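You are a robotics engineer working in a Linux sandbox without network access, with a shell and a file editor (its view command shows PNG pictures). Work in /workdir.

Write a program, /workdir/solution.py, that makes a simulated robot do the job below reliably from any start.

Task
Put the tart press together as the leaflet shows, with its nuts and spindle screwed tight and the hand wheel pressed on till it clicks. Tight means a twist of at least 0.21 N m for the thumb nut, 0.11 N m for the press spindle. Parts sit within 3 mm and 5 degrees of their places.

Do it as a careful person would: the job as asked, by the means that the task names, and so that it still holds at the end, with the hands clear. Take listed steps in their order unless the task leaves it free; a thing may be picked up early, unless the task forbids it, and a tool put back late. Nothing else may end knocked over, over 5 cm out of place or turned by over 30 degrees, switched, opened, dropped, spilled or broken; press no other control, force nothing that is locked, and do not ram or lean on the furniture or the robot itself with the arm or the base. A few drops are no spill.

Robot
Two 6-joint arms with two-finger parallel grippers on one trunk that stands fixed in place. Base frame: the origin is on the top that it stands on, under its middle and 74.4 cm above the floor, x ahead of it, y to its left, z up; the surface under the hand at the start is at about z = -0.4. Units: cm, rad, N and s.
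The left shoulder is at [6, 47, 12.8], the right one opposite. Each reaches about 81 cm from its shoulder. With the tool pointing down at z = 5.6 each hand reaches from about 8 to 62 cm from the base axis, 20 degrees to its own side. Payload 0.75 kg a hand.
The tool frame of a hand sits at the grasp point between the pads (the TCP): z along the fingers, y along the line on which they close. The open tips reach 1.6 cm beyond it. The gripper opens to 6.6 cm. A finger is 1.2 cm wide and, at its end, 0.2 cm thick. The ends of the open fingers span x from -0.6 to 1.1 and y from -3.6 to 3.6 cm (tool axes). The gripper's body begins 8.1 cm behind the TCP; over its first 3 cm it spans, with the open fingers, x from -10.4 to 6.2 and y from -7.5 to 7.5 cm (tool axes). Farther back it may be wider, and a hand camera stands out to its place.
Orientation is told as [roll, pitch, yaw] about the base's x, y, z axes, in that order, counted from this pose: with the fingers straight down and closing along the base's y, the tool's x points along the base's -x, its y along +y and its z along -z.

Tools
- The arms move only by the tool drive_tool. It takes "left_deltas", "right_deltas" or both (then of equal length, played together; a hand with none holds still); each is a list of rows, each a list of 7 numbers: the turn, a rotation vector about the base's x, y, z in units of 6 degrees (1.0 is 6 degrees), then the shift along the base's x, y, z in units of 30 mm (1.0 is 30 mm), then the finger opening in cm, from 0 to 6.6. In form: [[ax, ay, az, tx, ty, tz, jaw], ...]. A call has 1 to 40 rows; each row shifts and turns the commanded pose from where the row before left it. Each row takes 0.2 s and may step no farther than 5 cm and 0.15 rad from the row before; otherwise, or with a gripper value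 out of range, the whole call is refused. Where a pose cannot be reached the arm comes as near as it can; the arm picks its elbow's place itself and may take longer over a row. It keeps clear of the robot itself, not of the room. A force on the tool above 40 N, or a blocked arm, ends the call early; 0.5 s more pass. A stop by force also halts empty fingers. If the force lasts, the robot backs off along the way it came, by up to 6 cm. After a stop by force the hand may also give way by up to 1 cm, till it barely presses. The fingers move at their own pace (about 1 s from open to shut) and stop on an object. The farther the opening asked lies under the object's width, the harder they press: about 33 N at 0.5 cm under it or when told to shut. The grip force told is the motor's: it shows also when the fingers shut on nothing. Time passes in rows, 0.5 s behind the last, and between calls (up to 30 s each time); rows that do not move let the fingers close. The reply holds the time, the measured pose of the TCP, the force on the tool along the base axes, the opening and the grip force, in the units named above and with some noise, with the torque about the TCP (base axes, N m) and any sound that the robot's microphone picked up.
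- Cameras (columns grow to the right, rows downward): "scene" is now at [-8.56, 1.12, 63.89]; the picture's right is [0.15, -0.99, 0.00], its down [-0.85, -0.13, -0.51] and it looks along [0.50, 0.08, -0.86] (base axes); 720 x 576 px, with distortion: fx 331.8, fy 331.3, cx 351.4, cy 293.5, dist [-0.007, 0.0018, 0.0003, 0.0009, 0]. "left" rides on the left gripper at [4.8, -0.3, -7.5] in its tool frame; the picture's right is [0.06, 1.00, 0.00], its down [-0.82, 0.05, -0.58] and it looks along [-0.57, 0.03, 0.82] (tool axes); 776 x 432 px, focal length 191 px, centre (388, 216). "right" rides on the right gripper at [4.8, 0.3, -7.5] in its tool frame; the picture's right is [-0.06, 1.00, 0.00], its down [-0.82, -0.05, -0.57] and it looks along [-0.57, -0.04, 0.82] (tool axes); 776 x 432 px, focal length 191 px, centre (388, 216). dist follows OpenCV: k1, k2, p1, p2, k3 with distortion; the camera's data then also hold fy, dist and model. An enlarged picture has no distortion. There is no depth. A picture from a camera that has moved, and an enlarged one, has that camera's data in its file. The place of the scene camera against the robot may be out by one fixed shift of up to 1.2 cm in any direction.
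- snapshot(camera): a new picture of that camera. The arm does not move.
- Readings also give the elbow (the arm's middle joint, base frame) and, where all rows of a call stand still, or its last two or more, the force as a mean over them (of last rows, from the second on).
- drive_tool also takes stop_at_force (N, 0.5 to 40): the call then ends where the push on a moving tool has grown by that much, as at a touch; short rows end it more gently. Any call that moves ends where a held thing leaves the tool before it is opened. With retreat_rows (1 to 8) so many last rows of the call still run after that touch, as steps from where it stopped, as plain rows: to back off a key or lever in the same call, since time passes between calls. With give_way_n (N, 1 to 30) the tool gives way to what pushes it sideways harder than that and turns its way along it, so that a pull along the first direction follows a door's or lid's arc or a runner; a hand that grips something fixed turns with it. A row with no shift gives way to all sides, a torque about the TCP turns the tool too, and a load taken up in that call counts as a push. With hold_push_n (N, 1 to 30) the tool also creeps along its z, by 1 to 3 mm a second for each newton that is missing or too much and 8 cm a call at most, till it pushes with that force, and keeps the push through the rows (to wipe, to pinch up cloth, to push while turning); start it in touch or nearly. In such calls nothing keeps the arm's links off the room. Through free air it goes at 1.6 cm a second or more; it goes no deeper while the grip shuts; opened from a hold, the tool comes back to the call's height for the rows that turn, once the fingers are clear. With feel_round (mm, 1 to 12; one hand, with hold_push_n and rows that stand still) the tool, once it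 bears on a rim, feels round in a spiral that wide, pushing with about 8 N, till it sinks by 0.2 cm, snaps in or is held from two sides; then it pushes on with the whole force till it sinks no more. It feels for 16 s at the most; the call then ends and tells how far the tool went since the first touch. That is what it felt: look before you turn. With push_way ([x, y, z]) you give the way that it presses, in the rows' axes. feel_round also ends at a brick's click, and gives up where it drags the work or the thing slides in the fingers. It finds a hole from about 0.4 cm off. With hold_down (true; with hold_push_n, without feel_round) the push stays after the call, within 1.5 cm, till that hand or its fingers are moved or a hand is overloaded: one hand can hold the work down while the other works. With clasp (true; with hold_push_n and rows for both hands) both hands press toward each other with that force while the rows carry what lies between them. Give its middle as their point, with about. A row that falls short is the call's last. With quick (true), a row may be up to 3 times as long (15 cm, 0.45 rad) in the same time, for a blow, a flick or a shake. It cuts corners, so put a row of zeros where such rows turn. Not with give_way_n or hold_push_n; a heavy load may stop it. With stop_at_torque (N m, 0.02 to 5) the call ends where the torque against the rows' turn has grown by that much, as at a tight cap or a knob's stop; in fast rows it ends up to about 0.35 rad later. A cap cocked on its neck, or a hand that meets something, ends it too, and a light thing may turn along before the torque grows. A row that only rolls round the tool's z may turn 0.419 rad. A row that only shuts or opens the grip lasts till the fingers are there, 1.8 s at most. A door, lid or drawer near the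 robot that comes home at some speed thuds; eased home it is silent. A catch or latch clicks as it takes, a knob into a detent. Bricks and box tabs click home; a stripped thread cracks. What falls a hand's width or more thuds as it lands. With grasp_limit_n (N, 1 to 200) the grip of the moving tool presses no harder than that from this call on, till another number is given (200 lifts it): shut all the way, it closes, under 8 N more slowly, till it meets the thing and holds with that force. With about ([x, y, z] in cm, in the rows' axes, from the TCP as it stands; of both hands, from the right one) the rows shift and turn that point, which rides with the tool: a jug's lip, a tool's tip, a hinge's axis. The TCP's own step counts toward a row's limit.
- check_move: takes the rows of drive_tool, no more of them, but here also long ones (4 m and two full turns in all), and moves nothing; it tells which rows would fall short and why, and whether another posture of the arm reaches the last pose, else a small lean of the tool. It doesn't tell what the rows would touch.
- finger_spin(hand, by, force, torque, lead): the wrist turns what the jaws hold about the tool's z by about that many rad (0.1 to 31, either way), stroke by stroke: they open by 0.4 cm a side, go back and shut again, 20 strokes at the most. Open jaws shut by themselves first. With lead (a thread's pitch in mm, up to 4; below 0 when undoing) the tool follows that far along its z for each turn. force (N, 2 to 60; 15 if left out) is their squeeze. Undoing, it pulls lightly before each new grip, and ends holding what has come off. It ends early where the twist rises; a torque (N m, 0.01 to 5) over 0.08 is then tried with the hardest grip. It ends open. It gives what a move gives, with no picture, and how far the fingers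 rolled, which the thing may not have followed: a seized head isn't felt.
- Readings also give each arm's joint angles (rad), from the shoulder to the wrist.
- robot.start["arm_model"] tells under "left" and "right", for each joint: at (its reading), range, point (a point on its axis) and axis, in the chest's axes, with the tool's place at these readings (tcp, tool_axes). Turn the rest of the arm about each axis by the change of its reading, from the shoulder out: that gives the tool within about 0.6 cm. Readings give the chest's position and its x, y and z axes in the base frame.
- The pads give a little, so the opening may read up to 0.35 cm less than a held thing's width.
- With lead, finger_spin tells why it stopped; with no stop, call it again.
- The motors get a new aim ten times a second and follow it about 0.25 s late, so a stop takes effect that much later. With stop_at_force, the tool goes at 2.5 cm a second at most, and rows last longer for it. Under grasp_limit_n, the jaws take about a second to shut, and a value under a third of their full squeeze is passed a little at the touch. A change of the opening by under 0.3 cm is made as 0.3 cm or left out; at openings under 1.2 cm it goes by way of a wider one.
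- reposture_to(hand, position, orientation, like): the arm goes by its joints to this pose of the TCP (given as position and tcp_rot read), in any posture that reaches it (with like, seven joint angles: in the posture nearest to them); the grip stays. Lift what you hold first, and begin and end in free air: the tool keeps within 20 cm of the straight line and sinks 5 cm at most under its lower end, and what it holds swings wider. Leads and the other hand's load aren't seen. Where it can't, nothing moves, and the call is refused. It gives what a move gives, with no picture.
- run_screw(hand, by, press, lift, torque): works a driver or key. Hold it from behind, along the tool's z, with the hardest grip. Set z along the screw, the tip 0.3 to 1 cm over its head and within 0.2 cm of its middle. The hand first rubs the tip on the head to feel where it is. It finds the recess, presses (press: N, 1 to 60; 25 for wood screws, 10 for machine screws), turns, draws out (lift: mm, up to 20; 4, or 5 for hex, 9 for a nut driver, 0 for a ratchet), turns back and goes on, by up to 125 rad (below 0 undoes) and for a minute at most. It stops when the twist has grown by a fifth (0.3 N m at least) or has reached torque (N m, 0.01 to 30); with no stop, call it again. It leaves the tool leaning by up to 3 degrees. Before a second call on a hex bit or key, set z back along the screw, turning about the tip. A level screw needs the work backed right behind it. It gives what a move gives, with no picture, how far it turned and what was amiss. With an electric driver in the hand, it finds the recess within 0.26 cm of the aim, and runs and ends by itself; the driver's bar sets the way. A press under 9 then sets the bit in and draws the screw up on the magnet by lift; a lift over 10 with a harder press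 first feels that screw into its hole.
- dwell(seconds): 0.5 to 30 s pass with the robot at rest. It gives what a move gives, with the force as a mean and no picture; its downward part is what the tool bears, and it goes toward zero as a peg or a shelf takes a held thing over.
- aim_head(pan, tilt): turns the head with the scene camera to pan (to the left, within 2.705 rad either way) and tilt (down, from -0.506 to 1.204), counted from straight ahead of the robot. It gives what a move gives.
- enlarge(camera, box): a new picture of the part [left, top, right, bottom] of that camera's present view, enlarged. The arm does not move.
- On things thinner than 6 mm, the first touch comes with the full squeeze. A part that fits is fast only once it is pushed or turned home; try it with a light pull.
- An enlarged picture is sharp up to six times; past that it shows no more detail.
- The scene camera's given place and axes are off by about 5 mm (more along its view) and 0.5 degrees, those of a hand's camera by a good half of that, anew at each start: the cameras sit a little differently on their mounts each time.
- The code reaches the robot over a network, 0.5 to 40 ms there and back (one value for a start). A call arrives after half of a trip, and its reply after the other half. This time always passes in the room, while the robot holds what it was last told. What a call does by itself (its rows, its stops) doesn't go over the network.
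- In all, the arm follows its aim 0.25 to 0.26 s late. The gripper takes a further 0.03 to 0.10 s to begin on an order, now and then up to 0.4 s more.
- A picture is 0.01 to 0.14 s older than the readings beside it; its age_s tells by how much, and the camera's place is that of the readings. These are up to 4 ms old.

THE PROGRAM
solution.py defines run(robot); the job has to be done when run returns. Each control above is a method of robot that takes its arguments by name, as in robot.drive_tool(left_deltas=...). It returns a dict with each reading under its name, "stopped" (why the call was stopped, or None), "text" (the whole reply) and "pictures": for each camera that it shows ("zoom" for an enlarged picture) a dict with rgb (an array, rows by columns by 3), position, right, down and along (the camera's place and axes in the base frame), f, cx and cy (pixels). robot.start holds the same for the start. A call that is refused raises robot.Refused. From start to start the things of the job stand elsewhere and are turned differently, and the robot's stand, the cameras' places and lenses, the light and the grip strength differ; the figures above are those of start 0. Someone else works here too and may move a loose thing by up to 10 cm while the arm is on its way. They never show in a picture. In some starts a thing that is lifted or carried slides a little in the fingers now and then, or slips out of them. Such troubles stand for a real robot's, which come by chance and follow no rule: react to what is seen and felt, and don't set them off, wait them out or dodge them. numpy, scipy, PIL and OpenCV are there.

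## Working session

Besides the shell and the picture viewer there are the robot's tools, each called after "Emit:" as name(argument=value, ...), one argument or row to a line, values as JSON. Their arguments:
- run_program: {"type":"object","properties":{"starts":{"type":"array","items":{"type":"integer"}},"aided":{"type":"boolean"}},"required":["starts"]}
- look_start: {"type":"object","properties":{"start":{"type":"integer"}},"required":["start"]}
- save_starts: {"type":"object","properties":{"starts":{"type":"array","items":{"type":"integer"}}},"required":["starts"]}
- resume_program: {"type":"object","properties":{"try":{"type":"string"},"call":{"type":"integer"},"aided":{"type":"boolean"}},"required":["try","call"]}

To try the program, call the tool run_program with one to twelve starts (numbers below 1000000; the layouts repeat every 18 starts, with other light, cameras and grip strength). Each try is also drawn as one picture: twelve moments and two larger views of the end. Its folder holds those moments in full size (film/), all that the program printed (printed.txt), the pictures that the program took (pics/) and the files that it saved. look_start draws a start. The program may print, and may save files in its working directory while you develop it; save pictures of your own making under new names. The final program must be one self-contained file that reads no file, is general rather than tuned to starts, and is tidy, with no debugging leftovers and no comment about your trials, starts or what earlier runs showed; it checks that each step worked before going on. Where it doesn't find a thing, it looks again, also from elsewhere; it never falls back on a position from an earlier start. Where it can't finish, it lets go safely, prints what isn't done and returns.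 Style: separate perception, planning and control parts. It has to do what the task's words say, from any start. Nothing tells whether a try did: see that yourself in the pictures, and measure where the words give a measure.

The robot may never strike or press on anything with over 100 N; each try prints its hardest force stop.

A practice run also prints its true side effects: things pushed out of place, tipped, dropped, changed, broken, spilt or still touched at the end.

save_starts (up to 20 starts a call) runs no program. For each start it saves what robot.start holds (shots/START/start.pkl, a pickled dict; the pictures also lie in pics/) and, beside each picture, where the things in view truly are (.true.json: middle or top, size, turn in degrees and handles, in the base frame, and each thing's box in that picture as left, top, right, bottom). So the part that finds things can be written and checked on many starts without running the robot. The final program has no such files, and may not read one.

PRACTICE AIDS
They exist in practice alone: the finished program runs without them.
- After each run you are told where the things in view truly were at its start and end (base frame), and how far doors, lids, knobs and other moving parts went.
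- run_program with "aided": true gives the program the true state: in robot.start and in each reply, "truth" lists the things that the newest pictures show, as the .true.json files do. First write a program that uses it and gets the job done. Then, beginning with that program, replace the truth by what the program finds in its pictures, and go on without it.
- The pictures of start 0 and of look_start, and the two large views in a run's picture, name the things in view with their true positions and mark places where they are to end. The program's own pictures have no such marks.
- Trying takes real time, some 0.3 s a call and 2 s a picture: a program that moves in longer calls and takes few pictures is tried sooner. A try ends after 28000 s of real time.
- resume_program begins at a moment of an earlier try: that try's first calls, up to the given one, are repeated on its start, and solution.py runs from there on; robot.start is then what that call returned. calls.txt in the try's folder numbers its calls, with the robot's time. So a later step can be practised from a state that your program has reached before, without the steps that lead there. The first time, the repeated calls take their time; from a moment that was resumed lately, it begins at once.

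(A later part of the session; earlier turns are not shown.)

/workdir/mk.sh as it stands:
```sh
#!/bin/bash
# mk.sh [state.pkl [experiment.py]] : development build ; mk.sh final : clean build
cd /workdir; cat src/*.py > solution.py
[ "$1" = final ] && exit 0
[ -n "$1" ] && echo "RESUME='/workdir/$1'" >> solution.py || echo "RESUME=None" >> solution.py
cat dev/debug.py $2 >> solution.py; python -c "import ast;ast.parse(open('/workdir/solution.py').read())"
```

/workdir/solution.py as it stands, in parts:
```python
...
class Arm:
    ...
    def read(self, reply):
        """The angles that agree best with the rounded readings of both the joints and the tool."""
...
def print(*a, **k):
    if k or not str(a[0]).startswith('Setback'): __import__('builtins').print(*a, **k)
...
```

```bash
cd /workdir && cat src/d_arm.py; sed -n 1,215p src/h_plan.py
```

```text
def about_y(angle):
    c, s = np.cos(angle), np.sin(angle)
    return np.array([[c, 0, s], [0, 1, 0], [-s, 0, c]])


def about_z(angle):
    c, s = np.cos(angle), np.sin(angle)
    return np.array([[c, -s, 0], [s, c, 0], [0, 0, 1]])


class Arm:
    """The kinematics of one arm.  Both arms count their six angles the same way."""

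    def __init__(self, start, hand):
        self.hand, model = hand, start["arm_model"][hand]
        points = np.array(model["point"]) + start["chest position"]
        self.shoulder = points[1]
        upper, fore = points[3] - points[1], points[5] - points[3]
        self.upper, self.fore = np.linalg.norm(upper), np.linalg.norm(fore)
        self.tool = np.linalg.norm(np.array(model["tcp"]) - model["point"][5])
        self.kink = model["at"][3] - angle_between(upper, fore)
        self.limits = np.array(model["range"])[[0, 1, 3, 4, 5, 6]]

    def links(self, angles):
        """The tool's pose, and a point on each joint's axis with that axis."""
        waist = about_z(angles[0])
        forearm = waist @ about_y(angles[1] + angles[2]) @ about_z(angles[3])
        tool = forearm @ about_y(angles[4]) @ about_z(angles[5])
        elbow = self.shoulder + self.upper * waist @ about_y(angles[1] + self.kink)[:, 2]
        wrist = elbow + self.fore * forearm[:, 2]
        points = np.array([self.shoulder, self.shoulder, elbow, wrist, wrist, wrist])
        axes = np.array([UP, waist[:, 1], waist[:, 1], forearm[:, 2], forearm[:, 1], tool[:, 2]])
        return pose(wrist + self.tool * tool[:, 2], tool), points, axes

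    def forward(self, angles):
        return self.links(angles)[0]

    def jacobian(self, angles):
        tool, points, axes = self.links(angles)
        return np.vstack([np.cross(axes, tool[:3, 3] - points).T, axes.T])

    def levers(self, angles):
        """For each joint, a measure of the lever that gravity has on it."""
        tool, points, axes = self.links(angles)
        return (np.cross(UP, carried(tool, (0, 0, -10)) - points) * axes).sum(1) / (1, 40, 30, 10, 10, 1)

    def solve(self, tool):
        """The angles for a pose of the tool, elbow up and wrist bent; None beyond reach."""
        wrist = tool[:3, 3] - self.tool * tool[:3, 2] - self.shoulder
        cosine = (wrist @ wrist - self.upper ** 2 - self.fore ** 2) / (2 * self.upper * self.fore)
        if abs(cosine) >= 1:
            return None
        bend, waist = np.arccos(cosine), np.arctan2(wrist[1], wrist[0])
        lean = (np.arctan2(np.hypot(wrist[0], wrist[1]), wrist[2])
                - np.arctan2(self.fore * np.sin(bend), self.upper + self.fore * cosine))
        rest = (about_z(waist) @ about_y(lean + bend)).T @ tool[:3, :3]
        return np.array([waist, lean - self.kink, bend + self.kink, np.arctan2(rest[1, 2], rest[0, 2]),
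                         np.arccos(np.clip(rest[2, 2], -1, 1)), np.arctan2(rest[2, 1], -rest[2, 0])])

    def read(self, reply):
        """The angles that agree best with the rounded readings of both the joints and the tool."""
        angles = np.delete(reply[self.hand + "_joint angles"], 2) * ((-1, 1, 1, -1, 1, -1) if self.hand == "left" else 1)
        told, tool = read_tool(reply, self.hand), self.forward(angles)
        weights = np.array([0.08, 0.08, 0.08, 0.8, 0.8, 0.8])
        miss = np.r_[(told - tool)[:3, 3], rotation_vector(told[:3, :3] @ tool[:3, :3].T)] * weights
        slopes = self.jacobian(angles) * weights[:, None]
        return angles + np.linalg.solve(slopes.T @ slopes + np.eye(6), miss @ slopes)


class TrueArm:
    """An arm whose foot, joints and tool are off by known errors.  Angles are those that the motors tell."""

    def __init__(self, arm, foot, joint_errors, wobble):
        self.arm, self.foot, self.joint_errors, self.wobble = arm, foot, joint_errors, wobble
        self.shoulder = carried(foot, arm.shoulder)

    def forward(self, angles):
        return self.foot @ self.arm.forward(angles + self.joint_errors(angles)) @ self.wobble

    def joints(self, angles):
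        return carried(self.foot, self.arm.links(angles + self.joint_errors(angles))[1])

    def solve(self, tool):
        true = self.arm.solve(inverse(self.foot) @ tool @ inverse(self.wobble))
        return None if true is None else true - self.joint_errors(true - self.joint_errors(true))


def read_tool(reply, hand):
    """The tool's pose as the motors tell it."""
    return pose(reply[hand + "_position"], Rotation.from_euler("xyz", reply[hand + "_tcp_rot"]).as_matrix() @ FINGERS_DOWN)


# ======================================================================
# Planning
# ======================================================================

# A thing's place; from what height above it the thing comes straight down; how far above it the fingers let go;
# how far the tool may lean.
Goal = collections.namedtuple("Goal", "pose rise gap tilt")
Choice = collections.namedtuple("Choice", "cost hand tool grip")
NO_CHOICE = Choice(np.inf, None, None, None)
PICK_RISE, SPIN_RISE = 3.5, 1.6
JOINT_LEVERS = np.array([45, 45, 35, 20, 20, 10])


def cheapest(choices):
    return min(choices, key=lambda choice: choice.cost, default=NO_CHOICE)


def steps_between(start, end):
    twist = twist_between(start, end)
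    count = 1 + int(np.linalg.norm(twist * (1, 1, 1, 20, 20, 20)))
    return [nudged(start, twist * (i + 1) / count) for i in range(count)]


def length_of(way):
    return np.linalg.norm(np.diff(way, axis=0) * JOINT_LEVERS, axis=1).sum()


def depth_in(mask):
    return cv2.distanceTransform(mask.astype(np.uint8), cv2.DIST_L2, 5)


def box_points(low, high, spacing):
    return np.array(list(itertools.product(*[np.linspace(a, b, 2 + int((b - a) / spacing)) for a, b in zip(low, high)])))


def box_gaps(beyond):
    """Signed distances from a box, given how far points lie beyond its sides."""
    return np.linalg.norm(np.maximum(beyond, 0), axis=-1) + np.minimum(beyond.max(-1), 0)


def body_gap(points):
    boxes = np.array(BODY_BOXES)[:, :, None]
    return box_gaps(np.maximum(boxes[:, 0] - points, points - boxes[:, 1])).min(initial=np.inf)


def finger_gap(points, narrowest, widest):
    x, y, z = points.T
    back, front, inner, outer = (np.interp(-z, -FINGER_SECTIONS[:, 0], column) for column in FINGER_SECTIONS.T[1:])
    beyond = [np.maximum(back - x, x - front), np.maximum(narrowest / 2 + inner - abs(y), abs(y) - widest / 2 - outer),
              np.maximum(z - FINGER_SECTIONS[0, 0], FINGER_SECTIONS[-1, 0] - z)]
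    return box_gaps(np.stack(beyond, 1)).min(initial=np.inf)


class Room:
    """What one arm has to keep clear of, and the ways that it can take."""

    HULL = np.concatenate([box_points(*box, 4.0) for box in BODY_BOXES])
    TRUNK = np.concatenate([box_points(*box, 1.5) for box in TRUNK_BOXES])
    PEDESTAL = Lathe([(7.0, 0), (7.0, 9), (5.5, 16), (0, 16)]).skin(1.5)
    LEAST_BEND = 0.3

    def __init__(self, world, hand, ignored=()):
        self.hand, self.arm, self.mishaps = hand, world.kinematics(hand), world.mishaps
        self.points = np.concatenate(
            [carried(world.pose(thing), thing.shape.skin) for thing in world.known()
             if thing not in ignored and thing.holder not in HANDS]
            + [self.TRUNK] + [self.PEDESTAL + arm.shoulder * (1, 1, 0) for arm in world.arms.values()])
        self.tree = cKDTree(self.points)
        walled = world.heights == WALL
        self.wall_gaps, self.heights = depth_in(~walled) - depth_in(walled), world.heights * ~walled
        self.wide_heights = cv2.dilate(self.heights, disc(3))
        self.limits = world.arms[hand].limits + (0.06, -0.06)
        self.limits[2, 0], self.limits[4, 0] = world.arms[hand].kink + self.LEAST_BEND, 0.3
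        self.limits[3] = (-2.2, 2.2)

    def levelled(self):
        """The same room without what stands in the map."""
        room = copy.copy(self)
        room.heights = room.wide_heights = np.zeros(MAP_SIZE)
        return room

    def solve(self, tool, margin=0.0):
        angles = self.arm.solve(tool)
        if angles is not None and within(angles, self.limits[:, 0] + margin, self.limits[:, 1] - margin):
            return angles
        return None

    def ground_gap(self, points, heights):
        return min((points[:, 2] - heights[map_index(points)]).min(),
                   map_coordinates(self.wall_gaps, (points[:, :2] - MAP_LOW).T, order=1, mode="nearest").min())

    def hand_gap(self, tool, narrowest, widest):
        points = carried(inverse(tool), self.points)
        points = points[within(points, (-14, -10, -19), (9, 10, 4))]
        return min(body_gap(points) - 0.2, finger_gap(points, narrowest, widest),
                   self.ground_gap(carried(tool, self.HULL), self.heights) - 0.6,
                   self.ground_gap(carried(tool, np.concatenate(finger_pieces(widest))), self.heights) * 10, 2.0)

    def zone_gap(self, angles, opening):
        """How far the hand is from where the robot would hold it back, going by its motors."""
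        arm = self.arm.arm
        centres = carried(inverse(arm.forward(angles)), [*FOOT_ZONE + arm.shoulder * (1, 1, 0), TRUNK_ZONE])
        return min(body_gap(centres) + 1.0, finger_gap(centres, 0, opening + 1.1)) - ZONE_RADIUS

    def arm_gap(self, angles, opening):
        shoulder, _, elbow, wrist = self.arm.joints(angles)[:4]
        line = np.concatenate([np.linspace((shoulder + elbow) / 2, elbow, 5), np.linspace(elbow, wrist, 11)])
        return min(self.tree.query(line, distance_upper_bound=8)[0].min() - 3.8,
                   self.ground_gap(line, self.wide_heights) - 3.5, self.zone_gap(angles, opening),
                   body_gap(carried(inverse(self.arm.forward(angles)), line[:-3])) - 2.6, 2.0)

    def load_gap(self, frame, shape):
        points = carried(frame, shape.skin[::4])
        return min(self.tree.query(points, distance_upper_bound=3)[0].min() - 0.3, self.ground_gap(points, self.heights))

    def above(self, tool, rise):
        """The pose from which the tool comes down: straight above, but a little outward where the arm's foot is near."""
        way = (tool[:3, 3] - self.arm.shoulder) * (1, 1, 0)
        return shifted(tool, rise * (UP + unit(way) * np.interp(np.linalg.norm(way), (13, 19), (0.5, 0))))

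    def cost(self, tool, rise, narrowest, widest):
        """How awkward it is to come down to a pose of the tool; infinite if that cannot be done."""
        ends = [self.solve(tool, 0.04), self.solve(self.above(tool, rise), 0.02)]
        if ends[0] is None or ends[1] is None or np.abs(ends[0] - ends[1]).max() > 1.2:
            return np.inf
        gap = self.hand_gap(tool, narrowest, widest)
        arm_gap = min(self.arm_gap(angles, widest) for angles in ends) if gap > 0.08 else 0.0
        if arm_gap < 0.3 or self.hand_gap(self.above(tool, rise), narrowest, widest) < 0:
            return np.inf
        margins = np.minimum(np.min(ends, 0) - self.limits[:, 0], self.limits[:, 1] - np.max(ends, 0))
        return (0.3 / max(self.hand_gap(raised(tool, 1.0), narrowest, widest), 0.08) + 0.02 / gap
                + (0.05 / (margins + 0.03)).sum() + 2.0 * max(0.45 - (np.min(ends, 0) - self.limits[:, 0])[2], 0)
                + 0.1 * abs(ends[0][3]) + 0.03 * abs(ends[0][5]) + 4.0 * max(1.3 - arm_gap, 0)
                + sum(0.8 * np.exp(-3 * ((ends[1] - angles) ** 2).sum()) for angles in self.mishaps))

    def rolls(self, angles, opening):
        """The ends of the free turn of the last joint."""
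        def is_free(roll):
            rolled = np.r_[angles[:5], roll]
            tool = raised(self.arm.forward(rolled), 1.0)
            return min(self.hand_gap(tool, opening, opening), self.arm_gap(rolled, opening)) > 0.5

        return [[angles[5], *itertools.takewhile(is_free, np.linspace(angles[5], end, 30)[1:])][-1] for end in (-2.6, 2.6)]

    def line(self, start, end):
        """Angles along a straight line between two poses of the tool, as far as it can be followed."""
        steps = (self.solve(tool, -0.05) for tool in steps_between(start, end))
        return list(itertools.takewhile(lambda angles: angles is not None, steps))

    def posture(self, bearing, reach, height, yaw=0.0, tilt=0.0):
        """A pose of the tool, told from the shoulder."""
        place = self.arm.shoulder * (1, 1, 0) + about_z(bearing) @ (reach, 0, height)
        return pose(place, about_z(bearing) @ about_y(-tilt) @ about_z(yaw) @ FINGERS_DOWN)


class Router:
    """Finds a free way between two sets of angles, as the corners of straight lines in the joints."""

    GOOD_GAP = 1.5

    def __init__(self, room, start, end, opening, load):
        self.room, self.levelled, self.opening, self.load = room, room.levelled(), opening, load
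        self.ends = [(angles, np.minimum(gaps - 0.1, 0.65 * gaps)) for angles in (start, end) for gaps in [self.gaps(angles)]]
        self.is_free = functools.lru_cache(maxsize=None)(self._is_free)

    def gap(self, room, angles):
        tool = room.arm.forward(angles)
        return min(room.hand_gap(tool, self.opening, self.opening), room.arm_gap(angles, self.opening) + 0.4,
                   room.load_gap(tool @ self.load.local, self.load.shape) if self.load else np.inf, self.GOOD_GAP)

    def gaps(self, angles):
        """The gap to everything and, since the map may overstate, that to the known things alone."""
        gap = self.gap(self.room, angles)
        return np.array([gap, self.gap(self.levelled, angles) if gap < self.GOOD_GAP else gap])

    def keeps_off(self, angles):
        """Whether a posture has good gaps, which may shrink toward those at the way's ends."""
        least = np.min([gaps + 0.12 * length_of([angles, end]) for end, gaps in self.ends], 0)
        return (self.gaps(angles) >= np.minimum(least, self.GOOD_GAP)).all()

    def _is_free(self, a, b):
        steps = np.linspace(b, a, 3 + int(length_of([a, b]) / 2))
        return all(self.keeps_off(steps[i]) for i in sorted(range(len(steps)), key=lambda i: i % 4))

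    def is_open(self, way):
        return all(self.is_free(tuple(a), tuple(b)) for a, b in zip(way, way[1:]))

    def ways_up(self, angles):
        """The plain ways from a posture into the open: straight up, and on to postures high over the table."""
        room, tool = self.room, self.room.arm.forward(angles)
        reach = flat_distance(tool[:3, 3], room.arm.shoulder)
        lifts = [room.solve(raised(tool, height - tool[2, 3])) for height in (14, 22, 29) if height > tool[2, 3] + 1]
        swing = np.clip(np.mean([at[0] for at, _ in self.ends]) - angles[0], -0.3, 0.3)
        hubs = [room.solve(room.posture(angles[0] + turn, hub, height))
                for turn, hub, height in ((0, np.clip(reach - 4, 22, 48), 24), (0, np.clip(reach - 8, 26, 42), 32),
                                          (0, 24, 24), (swing, np.clip(reach - 4, 22, 44), 26))]
        lifts = [lift for lift in lifts if lift is not None and np.abs(lift - angles).max() < 2]
        hubs = [np.r_[hub[:5], roll] for hub in hubs if hub is not None for roll in (angles[5], 0)]
        return ([[angles]] + [[angles, stop] for stop in lifts + hubs]
                + [[angles, lift, hub] for lift in lifts[-2:] for hub in hubs])

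    def grope(self, angles, dice):
        """A way of random steps that leads higher and into more room."""
        way = [angles]
        for _ in range(dice.integers(1, 5)):
            steps = np.clip(way[-1] + dice.normal(0, 1, (60, 6)) * dice.uniform(1, 5, (60, 1)) / JOINT_LEVERS,
                            *self.room.limits.T)
            steps = sorted(steps, key=lambda step: -self.room.arm.forward(step)[2, 3] - 5 * self.gap(self.room, step))
            way += itertools.islice((step for step in steps if self.is_open([way[-1], step])), 1)
        return way

    def route(self):
        dice, stems = np.random.default_rng(len(self.room.mishaps)), [[angles] for angles, _ in self.ends]
        outs, backs = [], []
        for _ in range(8):
```

```bash
cd /workdir && sed -n 216,430p src/h_plan.py; ./mk.sh final; python - <<'E'
import ast,re,collections
s=open('/workdir/solution.py').read(); t=ast.parse(s)
words=collections.Counter(re.findall(r'[A-Za-z_]\w*',s))
names=set()
for n in ast.walk(t):
    if isinstance(n,(ast.FunctionDef,ast.ClassDef)): names.add(n.name)
    if isinstance(n,ast.Name) and isinstance(n.ctx,ast.Store): names.add(n.id)
    if isinstance(n,ast.Attribute) and isinstance(n.ctx,ast.Store): names.add(n.attr)
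    if isinstance(n,ast.alias): names.add((n.asname or n.name))
loads={n.id for n in ast.walk(t) if isinstance(n,ast.Name) and isinstance(n.ctx,ast.Load)}|{n.attr for n in ast.walk(t) if isinstance(n,ast.Attribute) and isinstance(n.ctx,ast.Load)}
print('unused',names-loads)
for f in ast.walk(t):
    if isinstance(f,ast.FunctionDef):
        l={n.id for n in ast.walk(f) if isinstance(n,ast.Name) and isinstance(n.ctx,ast.Load)}
        st={n.id for n in ast.walk(f) if isinstance(n,ast.Name) and isinstance(n.ctx,ast.Store)}|{a.arg for a in f.args.args}
        u=st-l-{'_','self'}
        if u: print(f.name,u)
print('long',[(i+1,len(l)) for i,l in enumerate(s.split('\n')) if len(l)>120])
print(re.findall(r'.*(?:open\(|truth|pickle|trial|debug|TODO).*',s))
E
```

```text
            for ways, stem in zip((outs, backs), stems):
                ways += [stem[:-1] + way for way in self.ways_up(stem[-1])]
            pairs = sorted(itertools.product(outs, backs), key=lambda pair: length_of(pair[0] + pair[1][::-1]))
            for out, back in pairs:
                if self.is_open(out) and self.is_open(back) and self.is_open([out[-1], back[-1]]):
                    return out[1:] + back[::-1]
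            for ways in (outs, backs):
                ways[:] = [way for way in ways if dice.random() < 0.4 and self.is_open(way)]
            stems = [self.grope(angles, dice) for angles, _ in self.ends]
        raise Setback(f"there is no free way for the {self.room.hand} arm")


def openings(grip):
    """The opening of the fingers on a part, and as they come and go."""
    return grip.width, min(grip.width + grip.slack, 6.6)


def spins(shape, frame, step):
    """The turns about its own axis after which a thing offers the same sides to level fingers."""
    if not shape.round:
        return np.array([0, np.pi])
    if abs(frame[2, 2]) < 0.9:
        return np.arctan2(frame[2, 1], frame[2, 0]) + np.add.outer((0, np.pi), (0, 0.2, -0.2, 0.4, -0.4)).ravel()
    return np.arange(0, 2 * np.pi, step)


def grasp(grip, frame, tilt, along=0.0, centred=False):
    """The tool's pose that grips a thing across its y axis, leaning by tilt about that axis."""
    pad = np.array([0.0 if centred else 0.25, 0, FINGER_SECTIONS[0, 0] - grip.depth])
    tool = frame @ pose((along, 0, grip.height), about_y(tilt) @ FINGERS_DOWN) @ pose(-pad)
    return raised(tool, max(0.0, 0.05 - tip_height(tool, grip.width)))


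class Planner:
    """Chooses hands, grasps and stopovers that bring one thing to its goal."""

    def __init__(self, world, thing):
        self.thing, self.bare, self.usual = thing, world.bare, GRIPS[thing.kind]
        self.rooms = {hand: Room(world, hand, [thing]) for hand in HANDS}
        self.rests = sorted(thing.shape.rests + [thing.shape.tipped(np.pi / 2)] * (thing.kind in ("tin", "punch")),
                            key=lambda rest: -rest[2, 2])
        self.fair_cost = 2.9 + 2 * thing.stopovers + 2.2 * (thing.kind == "spindle")

    def taking(self, hand, grip, frame, tilt, along=0.0):
        tools = [grasp(grip, frame @ upright((0, 0, 0), spin), tilt, along) for spin in spins(self.thing.shape, frame, 0.17)]
        return cheapest(Choice(self.rooms[hand].cost(tool, PICK_RISE, *openings(grip)) + 2 * abs(tool[2, 1]), hand, tool, grip)
                        for tool in tools)

    def placing(self, hand, grip, held, goal, spares=(0.0, 0.3)):
        """The best pose of the tool from which the thing, held in some way, comes straight down on a goal.
        The hand must have room down to the first spare height over that or, at a cost, to a later one."""
        for i, gap in enumerate(np.add(goal.gap, spares)):
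            tools = [raised(goal.pose, gap) @ upright((0, 0, 0), spin) @ inverse(held)
                     for spin in spins(self.thing.shape, np.eye(4), 0.085)]
            choice = cheapest(Choice(self.rooms[hand].cost(tool, goal.rise - gap, *openings(grip)) + i, hand,
                                     raised(tool, goal.rise - gap), grip) for tool in tools if abs(tool[2, 1]) < 0.3)
            if choice.cost < np.inf:
                return choice
        return NO_CHOICE

    def hovering(self, goal):
        """The same for the thing as it is held now."""
        return self.placing(self.thing.holder, self.thing.grip, self.thing.local, goal, (0.25, 0.55))

    def direct(self, grip, frame, goal):
        """The best grasp with which the thing goes from a pose to its goal in one move."""
        best = NO_CHOICE
        for tilt, hand in itertools.product(np.radians([0, 12, -12, 24, -24, 36, -36, 45, -45, 54, -54, 63, -63]), HANDS):
            if abs(tilt) > goal.tilt or 3 * abs(tilt) + 1 > best.cost:
                break
            taking = self.taking(hand, grip, frame, tilt)
            if taking.cost < best.cost:
                cost = taking.cost + self.placing(hand, grip, inverse(taking.tool) @ frame, goal).cost + 3 * abs(tilt)
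                best = cheapest([best, taking._replace(cost=cost)])
        return best

    def reaching(self, frame):
        """The best way to have the fingers round the thing at some pose."""
        return cheapest(choice._replace(cost=choice.cost + 3 * abs(tilt))
                        for tilt, hand in itertools.product(np.radians([0, 8, -8, 16, -16, 28, -28]), HANDS)
                        for choice in [self.taking(hand, self.usual, frame, tilt)])

    def spots(self, hand, goal):
        """Free places on the table, first those that lie well for this hand and for the one nearest to the goal."""
        shoulders = [self.rooms[hand].arm.shoulder,
                     min((room.arm.shoulder for room in self.rooms.values()),
                         key=lambda shoulder: flat_distance(shoulder, goal.pose[:3, 3]))]
        free = self.bare.copy()
        free[map_index(self.rooms[hand].points)] = False
        space = depth_in(free)
        costs = (2.0 * np.maximum(15 - np.linalg.norm(MAP_CELLS, axis=2), 0) + np.maximum(8 - MAP_CELLS[..., 0], 0)
                 - 2.0 * np.minimum(space, self.thing.shape.bound + 4))
        for shoulder in shoulders:
            costs += np.maximum(np.abs(np.linalg.norm((MAP_CELLS - shoulder)[..., :2], axis=2) - 40) - 7, 0)
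        costs[space < min(self.thing.shape.radius, 4) + 2.5] = np.inf
        for _ in range(14):
            best = np.unravel_index(np.argmin(costs), MAP_SIZE)
            if np.isfinite(costs[best]):
                yield MAP_CELLS[best]
                costs[np.linalg.norm(MAP_CELLS - MAP_CELLS[best], axis=2) < 6] = np.inf

    def can_right(self, frame):
        """Whether the thing, toppled at some pose, offers a grasp with which it can be set more upright."""
        tilt = max(angle_between(frame[:3, 2], UP) - 0.8, 0)
        return any(self.taking(hand, self.usual, frame, side * tilt).cost < 3 for hand in HANDS for side in (1, -1))

    def stopover(self, hand, grip, held, goal, rest, most_cost):
        """A place on the table for a held thing, from which it can be set more upright or taken on to its goal."""
        shape, room = self.thing.shape, self.rooms[hand]
        standing = rest[2, 2] > 0.99
        yaws = [0.0] if shape.round and standing else np.arange(0, np.pi * (2 - standing), np.pi / 6)
        for spot, yaw in itertools.product(self.spots(hand, goal), yaws):
            stop = Goal(upright(spot, yaw) @ rest, PICK_RISE, 0.0, np.pi)
            skin = carried(stop.pose, shape.skin)
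            if (self.bare[map_index(skin)].all() and room.tree.query(skin, distance_upper_bound=2)[0].min() > 1.5
                    and self.placing(hand, grip, held, stop, [0.2]).cost < 2.5
                    and (not most_cost or (self.direct(self.usual, stop.pose, goal).cost < most_cost
                                           if rest is self.rests[0] else self.can_right(stop.pose)))):
                return stop
        return None

    def indirect(self, grip, frame, goal, most_cost):
        """A grasp that brings the thing to a stopover: nearer to its goal, more upright, or better to get at."""
        shape = self.thing.shape
        lean = angle_between(frame[:3, 2], UP)
        tilts = np.radians(np.arange(-180, 180, 9))
        alongs = (0.0,) if shape.round else (0.0, -1.5, 1.5)
        takings = [(abs(tilt), choice._replace(cost=choice.cost + 0.5 * abs(along)))
                   for tilt, along, hand in itertools.product(tilts[np.abs(np.abs(tilts) - lean) < 1.1], alongs, HANDS)
                   for choice in [self.taking(hand, grip, frame, tilt, along)] if choice.cost < np.inf]
        for rest in self.rests:
            next_lean = angle_between(rest[:3, 2], UP)
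            fitting = [choice._replace(cost=choice.cost + 2 * max(abs(tilt - lean), abs(tilt - next_lean)))
                       for tilt, choice in takings if abs(tilt - next_lean) < 1.1]
            if rest is self.rests[0] or next_lean < lean - 0.8 or next_lean < lean + 0.3 and most_cost == np.inf:
                for choice in sorted(fitting, key=lambda choice: choice.cost)[:6 if most_cost == np.inf else 2]:
                    if self.stopover(choice.hand, grip, inverse(choice.tool) @ frame, goal, rest, most_cost):
                        return choice
        return None

    def first_grasp(self, frame, goal):
        """The grasp to begin with: for a single move, unless that is awkward and a stopover is to be had."""
        usual = self.usual._replace(depth=0.25) if self.thing.holder and self.thing.kind == "tin" else self.usual
        for grip in [usual] + [SHANK_GRIP] * (self.thing.kind == "spindle") + [usual._replace(slack=0.6)]:
            choice = self.direct(grip, frame, goal)
            if choice.cost > self.fair_cost:
                choice = self.indirect(grip, frame, goal, choice.cost - 0.8) or choice
            if choice.cost < np.inf:
                break
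        return choice

    def slides(self, frame):
        """The poses to which the thing can slide on the table without pushing anything, the nearest first."""
        def gap(at):
            skin = carried(at, shape.skin[::4])
            return min(room.tree.query(skin, distance_upper_bound=2)[0].min(), 1.5) - room.heights[map_index(skin)].max()

        shape, room = self.thing.shape, self.rooms["left"]
        moves = itertools.product(range(-12, 13, 2), range(-12, 13, 2), np.linspace(-0.9, 0.9, 7))
        least = gap(frame) - 0.1
        for x, y, turn in sorted(moves, key=lambda move: np.linalg.norm(np.multiply(move, (1, 1, shape.bound)))):
            end = pose(frame[:3, 3] + (x, y, 0), about_z(turn) @ frame[:3, :3])
            if self.bare[map_index(end[:3, 3])] and gap(end) > 1.4 and all(gap(at) > least for at in steps_between(frame, end)):
                yield end

    def sliding(self, frame):
        """A grasp off the middle of a long thing, and where to slide it so that its middle can be gripped."""
        alongs = np.linspace(-0.75, 0.75, 12 * (not self.thing.shape.round)) * self.thing.shape.bound
        takings = sorted((choice._replace(cost=choice.cost + 2 * abs(tilt) + 0.1 * abs(along))
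                          for tilt, along, hand in itertools.product(np.radians(range(-36, 37, 9)), alongs, HANDS)
                          for choice in [self.taking(hand, self.usual, frame, tilt, along)] if choice.cost < np.inf),
                         key=lambda choice: choice.cost)
        for end in self.slides(frame) if takings else ():
            for choice in takings[:8] if self.reaching(end).cost < 1.5 else ():
                tools = steps_between(choice.tool, end @ inverse(frame) @ choice.tool)
                if all(self.rooms[choice.hand].cost(tool, PICK_RISE, *openings(self.usual)) < choice.cost for tool in tools):
                    return choice, end
        return NO_CHOICE, None

    def next_stop(self, goal):
        """Where the held thing goes next: to its goal, or to a stopover."""
        thing = self.thing
        tilt = angle_between(thing.local[:3, 2], -UP)
        cost = np.inf if thing.suspect or tilt > goal.tilt + 0.15 else self.hovering(goal).cost + 3 * tilt
        if cost > self.fair_cost - 0.4:
            for rest in self.rests if cost == np.inf else self.rests[:1]:
                stop = self.stopover(thing.holder, thing.grip, thing.local, goal, rest, cost - 0.4)
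                if stop:
                    return stop
        return goal if cost < np.inf else self.any_stop()

    def any_stop(self):
        """Some place on the table near the hand for what it holds."""
        thing = self.thing
        near = Goal(pose(self.rooms[thing.holder].arm.shoulder), 0, 0, 0)
        for rest in self.rests:
            stop = self.stopover(thing.holder, thing.grip, thing.local, near, rest, None)
            if stop:
                return stop
        raise Setback(f"there is no place for the {thing.kind}")

    def spinning(self, frame):
        """The grasp from which the last joint turns a part on its thread; it leans only as far as the reach asks."""
        choices = []
        for (hand, room), lean in itertools.product(self.rooms.items(), np.radians(np.arange(19))):
            way = frame[:3, 3] - room.arm.shoulder
            aim = upright(frame[:3, 3] + UP * (0.2 + lean), np.arctan2(way[1], way[0]))
            tool = grasp(self.usual, aim, -lean, centred=True)
            choices.append(Choice(room.cost(tool, SPIN_RISE, *openings(self.usual)) + 12 * lean, hand, tool, self.usual))
        if cheapest(choices).cost == np.inf:
            raise Setback(f"no hand can turn the {self.thing.kind}")
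        return cheapest(choices)


unused {'run', 'rays', '_', '__init__'}
long [(321, 130), (529, 121), (557, 123), (582, 123), (700, 122), (728, 121), (905, 122), (932, 121), (944, 122), (1007, 124), (1145, 123), (1310, 121), (1391, 121), (1394, 121), (1420, 123), (1440, 126), (1537, 125), (1538, 127), (1560, 122), (1648, 121), (1655, 128), (1668, 125), (1701, 121), (1798, 123), (1814, 127), (1883, 123), (2011, 121), (2035, 121), (2063, 127), (2132, 124), (2418, 123), (2446, 121)]
['    def is_open(self, way):', '            way += itertools.islice((step for step in steps if self.is_open([way[-1], step])), 1)', '                if self.is_open(out) and self.is_open(back) and self.is_open([out[-1], back[-1]]):', '                ways[:] = [way for way in ways if dice.random() < 0.4 and self.is_open(way)]']
```

```bash
cd /workdir && cp solution.py /tmp/before.py && awk 'length>120 {print FILENAME":"FNR":"$0}' src/*.py | sed 's#src/##'; head -3 src/b_shapes.py src/d_arm.py; tail -5 src/a_head.py
```

```text
b_shapes.py:208:            if (roll > 0.3 or roll < -3.1) and (b - a) @ along > 0.7 and min((balance - a) @ along, (b - balance) @ along) > -0.4:
d_arm.py:62:        angles = np.delete(reply[self.hand + "_joint angles"], 2) * ((-1, 1, 1, -1, 1, -1) if self.hand == "left" else 1)
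d_arm.py:90:    return pose(reply[hand + "_position"], Rotation.from_euler("xyz", reply[hand + "_tcp_rot"]).as_matrix() @ FINGERS_DOWN)
e_picture.py:23:        steps = np.linalg.norm(self.tones[::5, 2::5][:, :self.size[0] // 5] - self.tones[::5, 1::5][:, :self.size[0] // 5],
e_picture.py:141:        return (self.slopes.T * (weights * odds.sum(1)) @ self.slopes, self.slopes.T @ (weights * (odds * misses).sum(1)),
f_world.py:25:    """A part of the kit.  Its holder is the table (None), a hand's name or the base; its place is where it is fitted."""
f_world.py:202:        edges = shape.edges(eye, float(np.clip(5 * np.linalg.norm(middle) / picture.focal, 0.02 * shape.bound + 0.06, 1)))
f_world.py:229:        """The same for the base and the things on it.  If they fit badly, it tries whether the base has been shifted."""
f_world.py:241:        """The covariance of what a body's shape may be off by: a twist and a swelling.  Its size says little of depth."""
f_world.py:304:    row, column, shown = picture.cells(pixels.astype(np.float32) + np.einsum("nij,gj->gni", moves, grid.astype(np.float32)))
g_detect.py:132:                 if find.score > self.GOOD_SCORE - 0.05 * (kind == "spindle") and self._is_credible(find) and allows(find)]
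h_plan.py:33:    return np.array(list(itertools.product(*[np.linspace(a, b, 2 + int((b - a) / spacing)) for a, b in zip(low, high)])))
h_plan.py:114:        return min(self.tree.query(points, distance_upper_bound=3)[0].min() - 0.3, self.ground_gap(points, self.heights))
h_plan.py:117:        """The pose from which the tool comes down: straight above, but a little outward where the arm's foot is near."""
h_plan.py:143:        return [[angles[5], *itertools.takewhile(is_free, np.linspace(angles[5], end, 30)[1:])][-1] for end in (-2.6, 2.6)]
h_plan.py:163:        self.ends = [(angles, np.minimum(gaps - 0.1, 0.65 * gaps)) for angles in (start, end) for gaps in [self.gaps(angles)]]
h_plan.py:260:        tools = [grasp(grip, frame @ upright((0, 0, 0), spin), tilt, along) for spin in spins(self.thing.shape, frame, 0.17)]
h_plan.py:261:        return cheapest(Choice(self.rooms[hand].cost(tool, PICK_RISE, *openings(grip)) + 2 * abs(tool[2, 1]), hand, tool, grip)
h_plan.py:283:        for tilt, hand in itertools.product(np.radians([0, 12, -12, 24, -24, 36, -36, 45, -45, 54, -54, 63, -63]), HANDS):
h_plan.py:371:            return min(room.tree.query(skin, distance_upper_bound=2)[0].min(), 1.5) - room.heights[map_index(skin)].max()
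h_plan.py:378:            if self.bare[map_index(end[:3, 3])] and gap(end) > 1.4 and all(gap(at) > least for at in steps_between(frame, end)):
h_plan.py:391:                if all(self.rooms[choice.hand].cost(tool, PICK_RISE, *openings(self.usual)) < choice.cost for tool in tools):
h_plan.py:424:            choices.append(Choice(room.cost(tool, SPIN_RISE, *openings(self.usual)) + 12 * lean, hand, tool, self.usual))
i_control.py:92:            off = np.linalg.norm(twist_between(*map(self.arm.forward, (self.angles, corners[-1]))) * (1, 1, 1, 20, 20, 20))
i_control.py:108:        stretched = np.abs(np.diff(dense[:, 1:3], axis=0)).max(1) / (0.16 * np.clip(dense[1:, 2] - self.arm.kink, 0.3, 2) ** 2)
j_work.py:14:    STAGES = (("leaflet",), ("base",), ("peg", "die", "spring", "plate", "bush", "punch", "bar", "bridge", "nut", "wheel"),
j_work.py:142:                self.world.put(thing, None, frame, (10, 10, lying, lying, lying, 0.3 * (lying or not thing.shape.round)))
j_work.py:166:        for i, (bearing, *posture) in enumerate(((0, 30, 26, 0, 0), (0.25, 42, 24, 0.9, 0.1), (-0.25, 42, 24, -0.9, 0.3),
j_work.py:194:            return find.score > thing.score and within(np.abs(middle), (0, 0), span) and (guided or not find.is_pierced(solid))
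k_task.py:39:            self.world.loosen(thing, np.multiply(spread, (1, 1, 1, 1, 1, thing.local[2, 2] < 0.9 or not thing.shape.round)))
k_task.py:325:        """Looks again for all things; for a part that a hand has lost also at its place, in the block and on the press."""
k_task.py:353:        return min(things, key=lambda thing: (thing.holder not in HANDS, flat_distance(world.pose(thing)[:3, 3], place)))
==> src/b_shapes.py <==
class Lathe:
    """A solid of revolution about the upright line through (x, 0).


==> src/d_arm.py <==
def about_y(angle):
    c, s = np.cos(angle), np.sin(angle)
    return np.array([[c, 0, s], [0, 1, 0], [-s, 0, c]])

def flat_distance(a, b):
    return float(np.hypot(a[0] - b[0], a[1] - b[1]))
```

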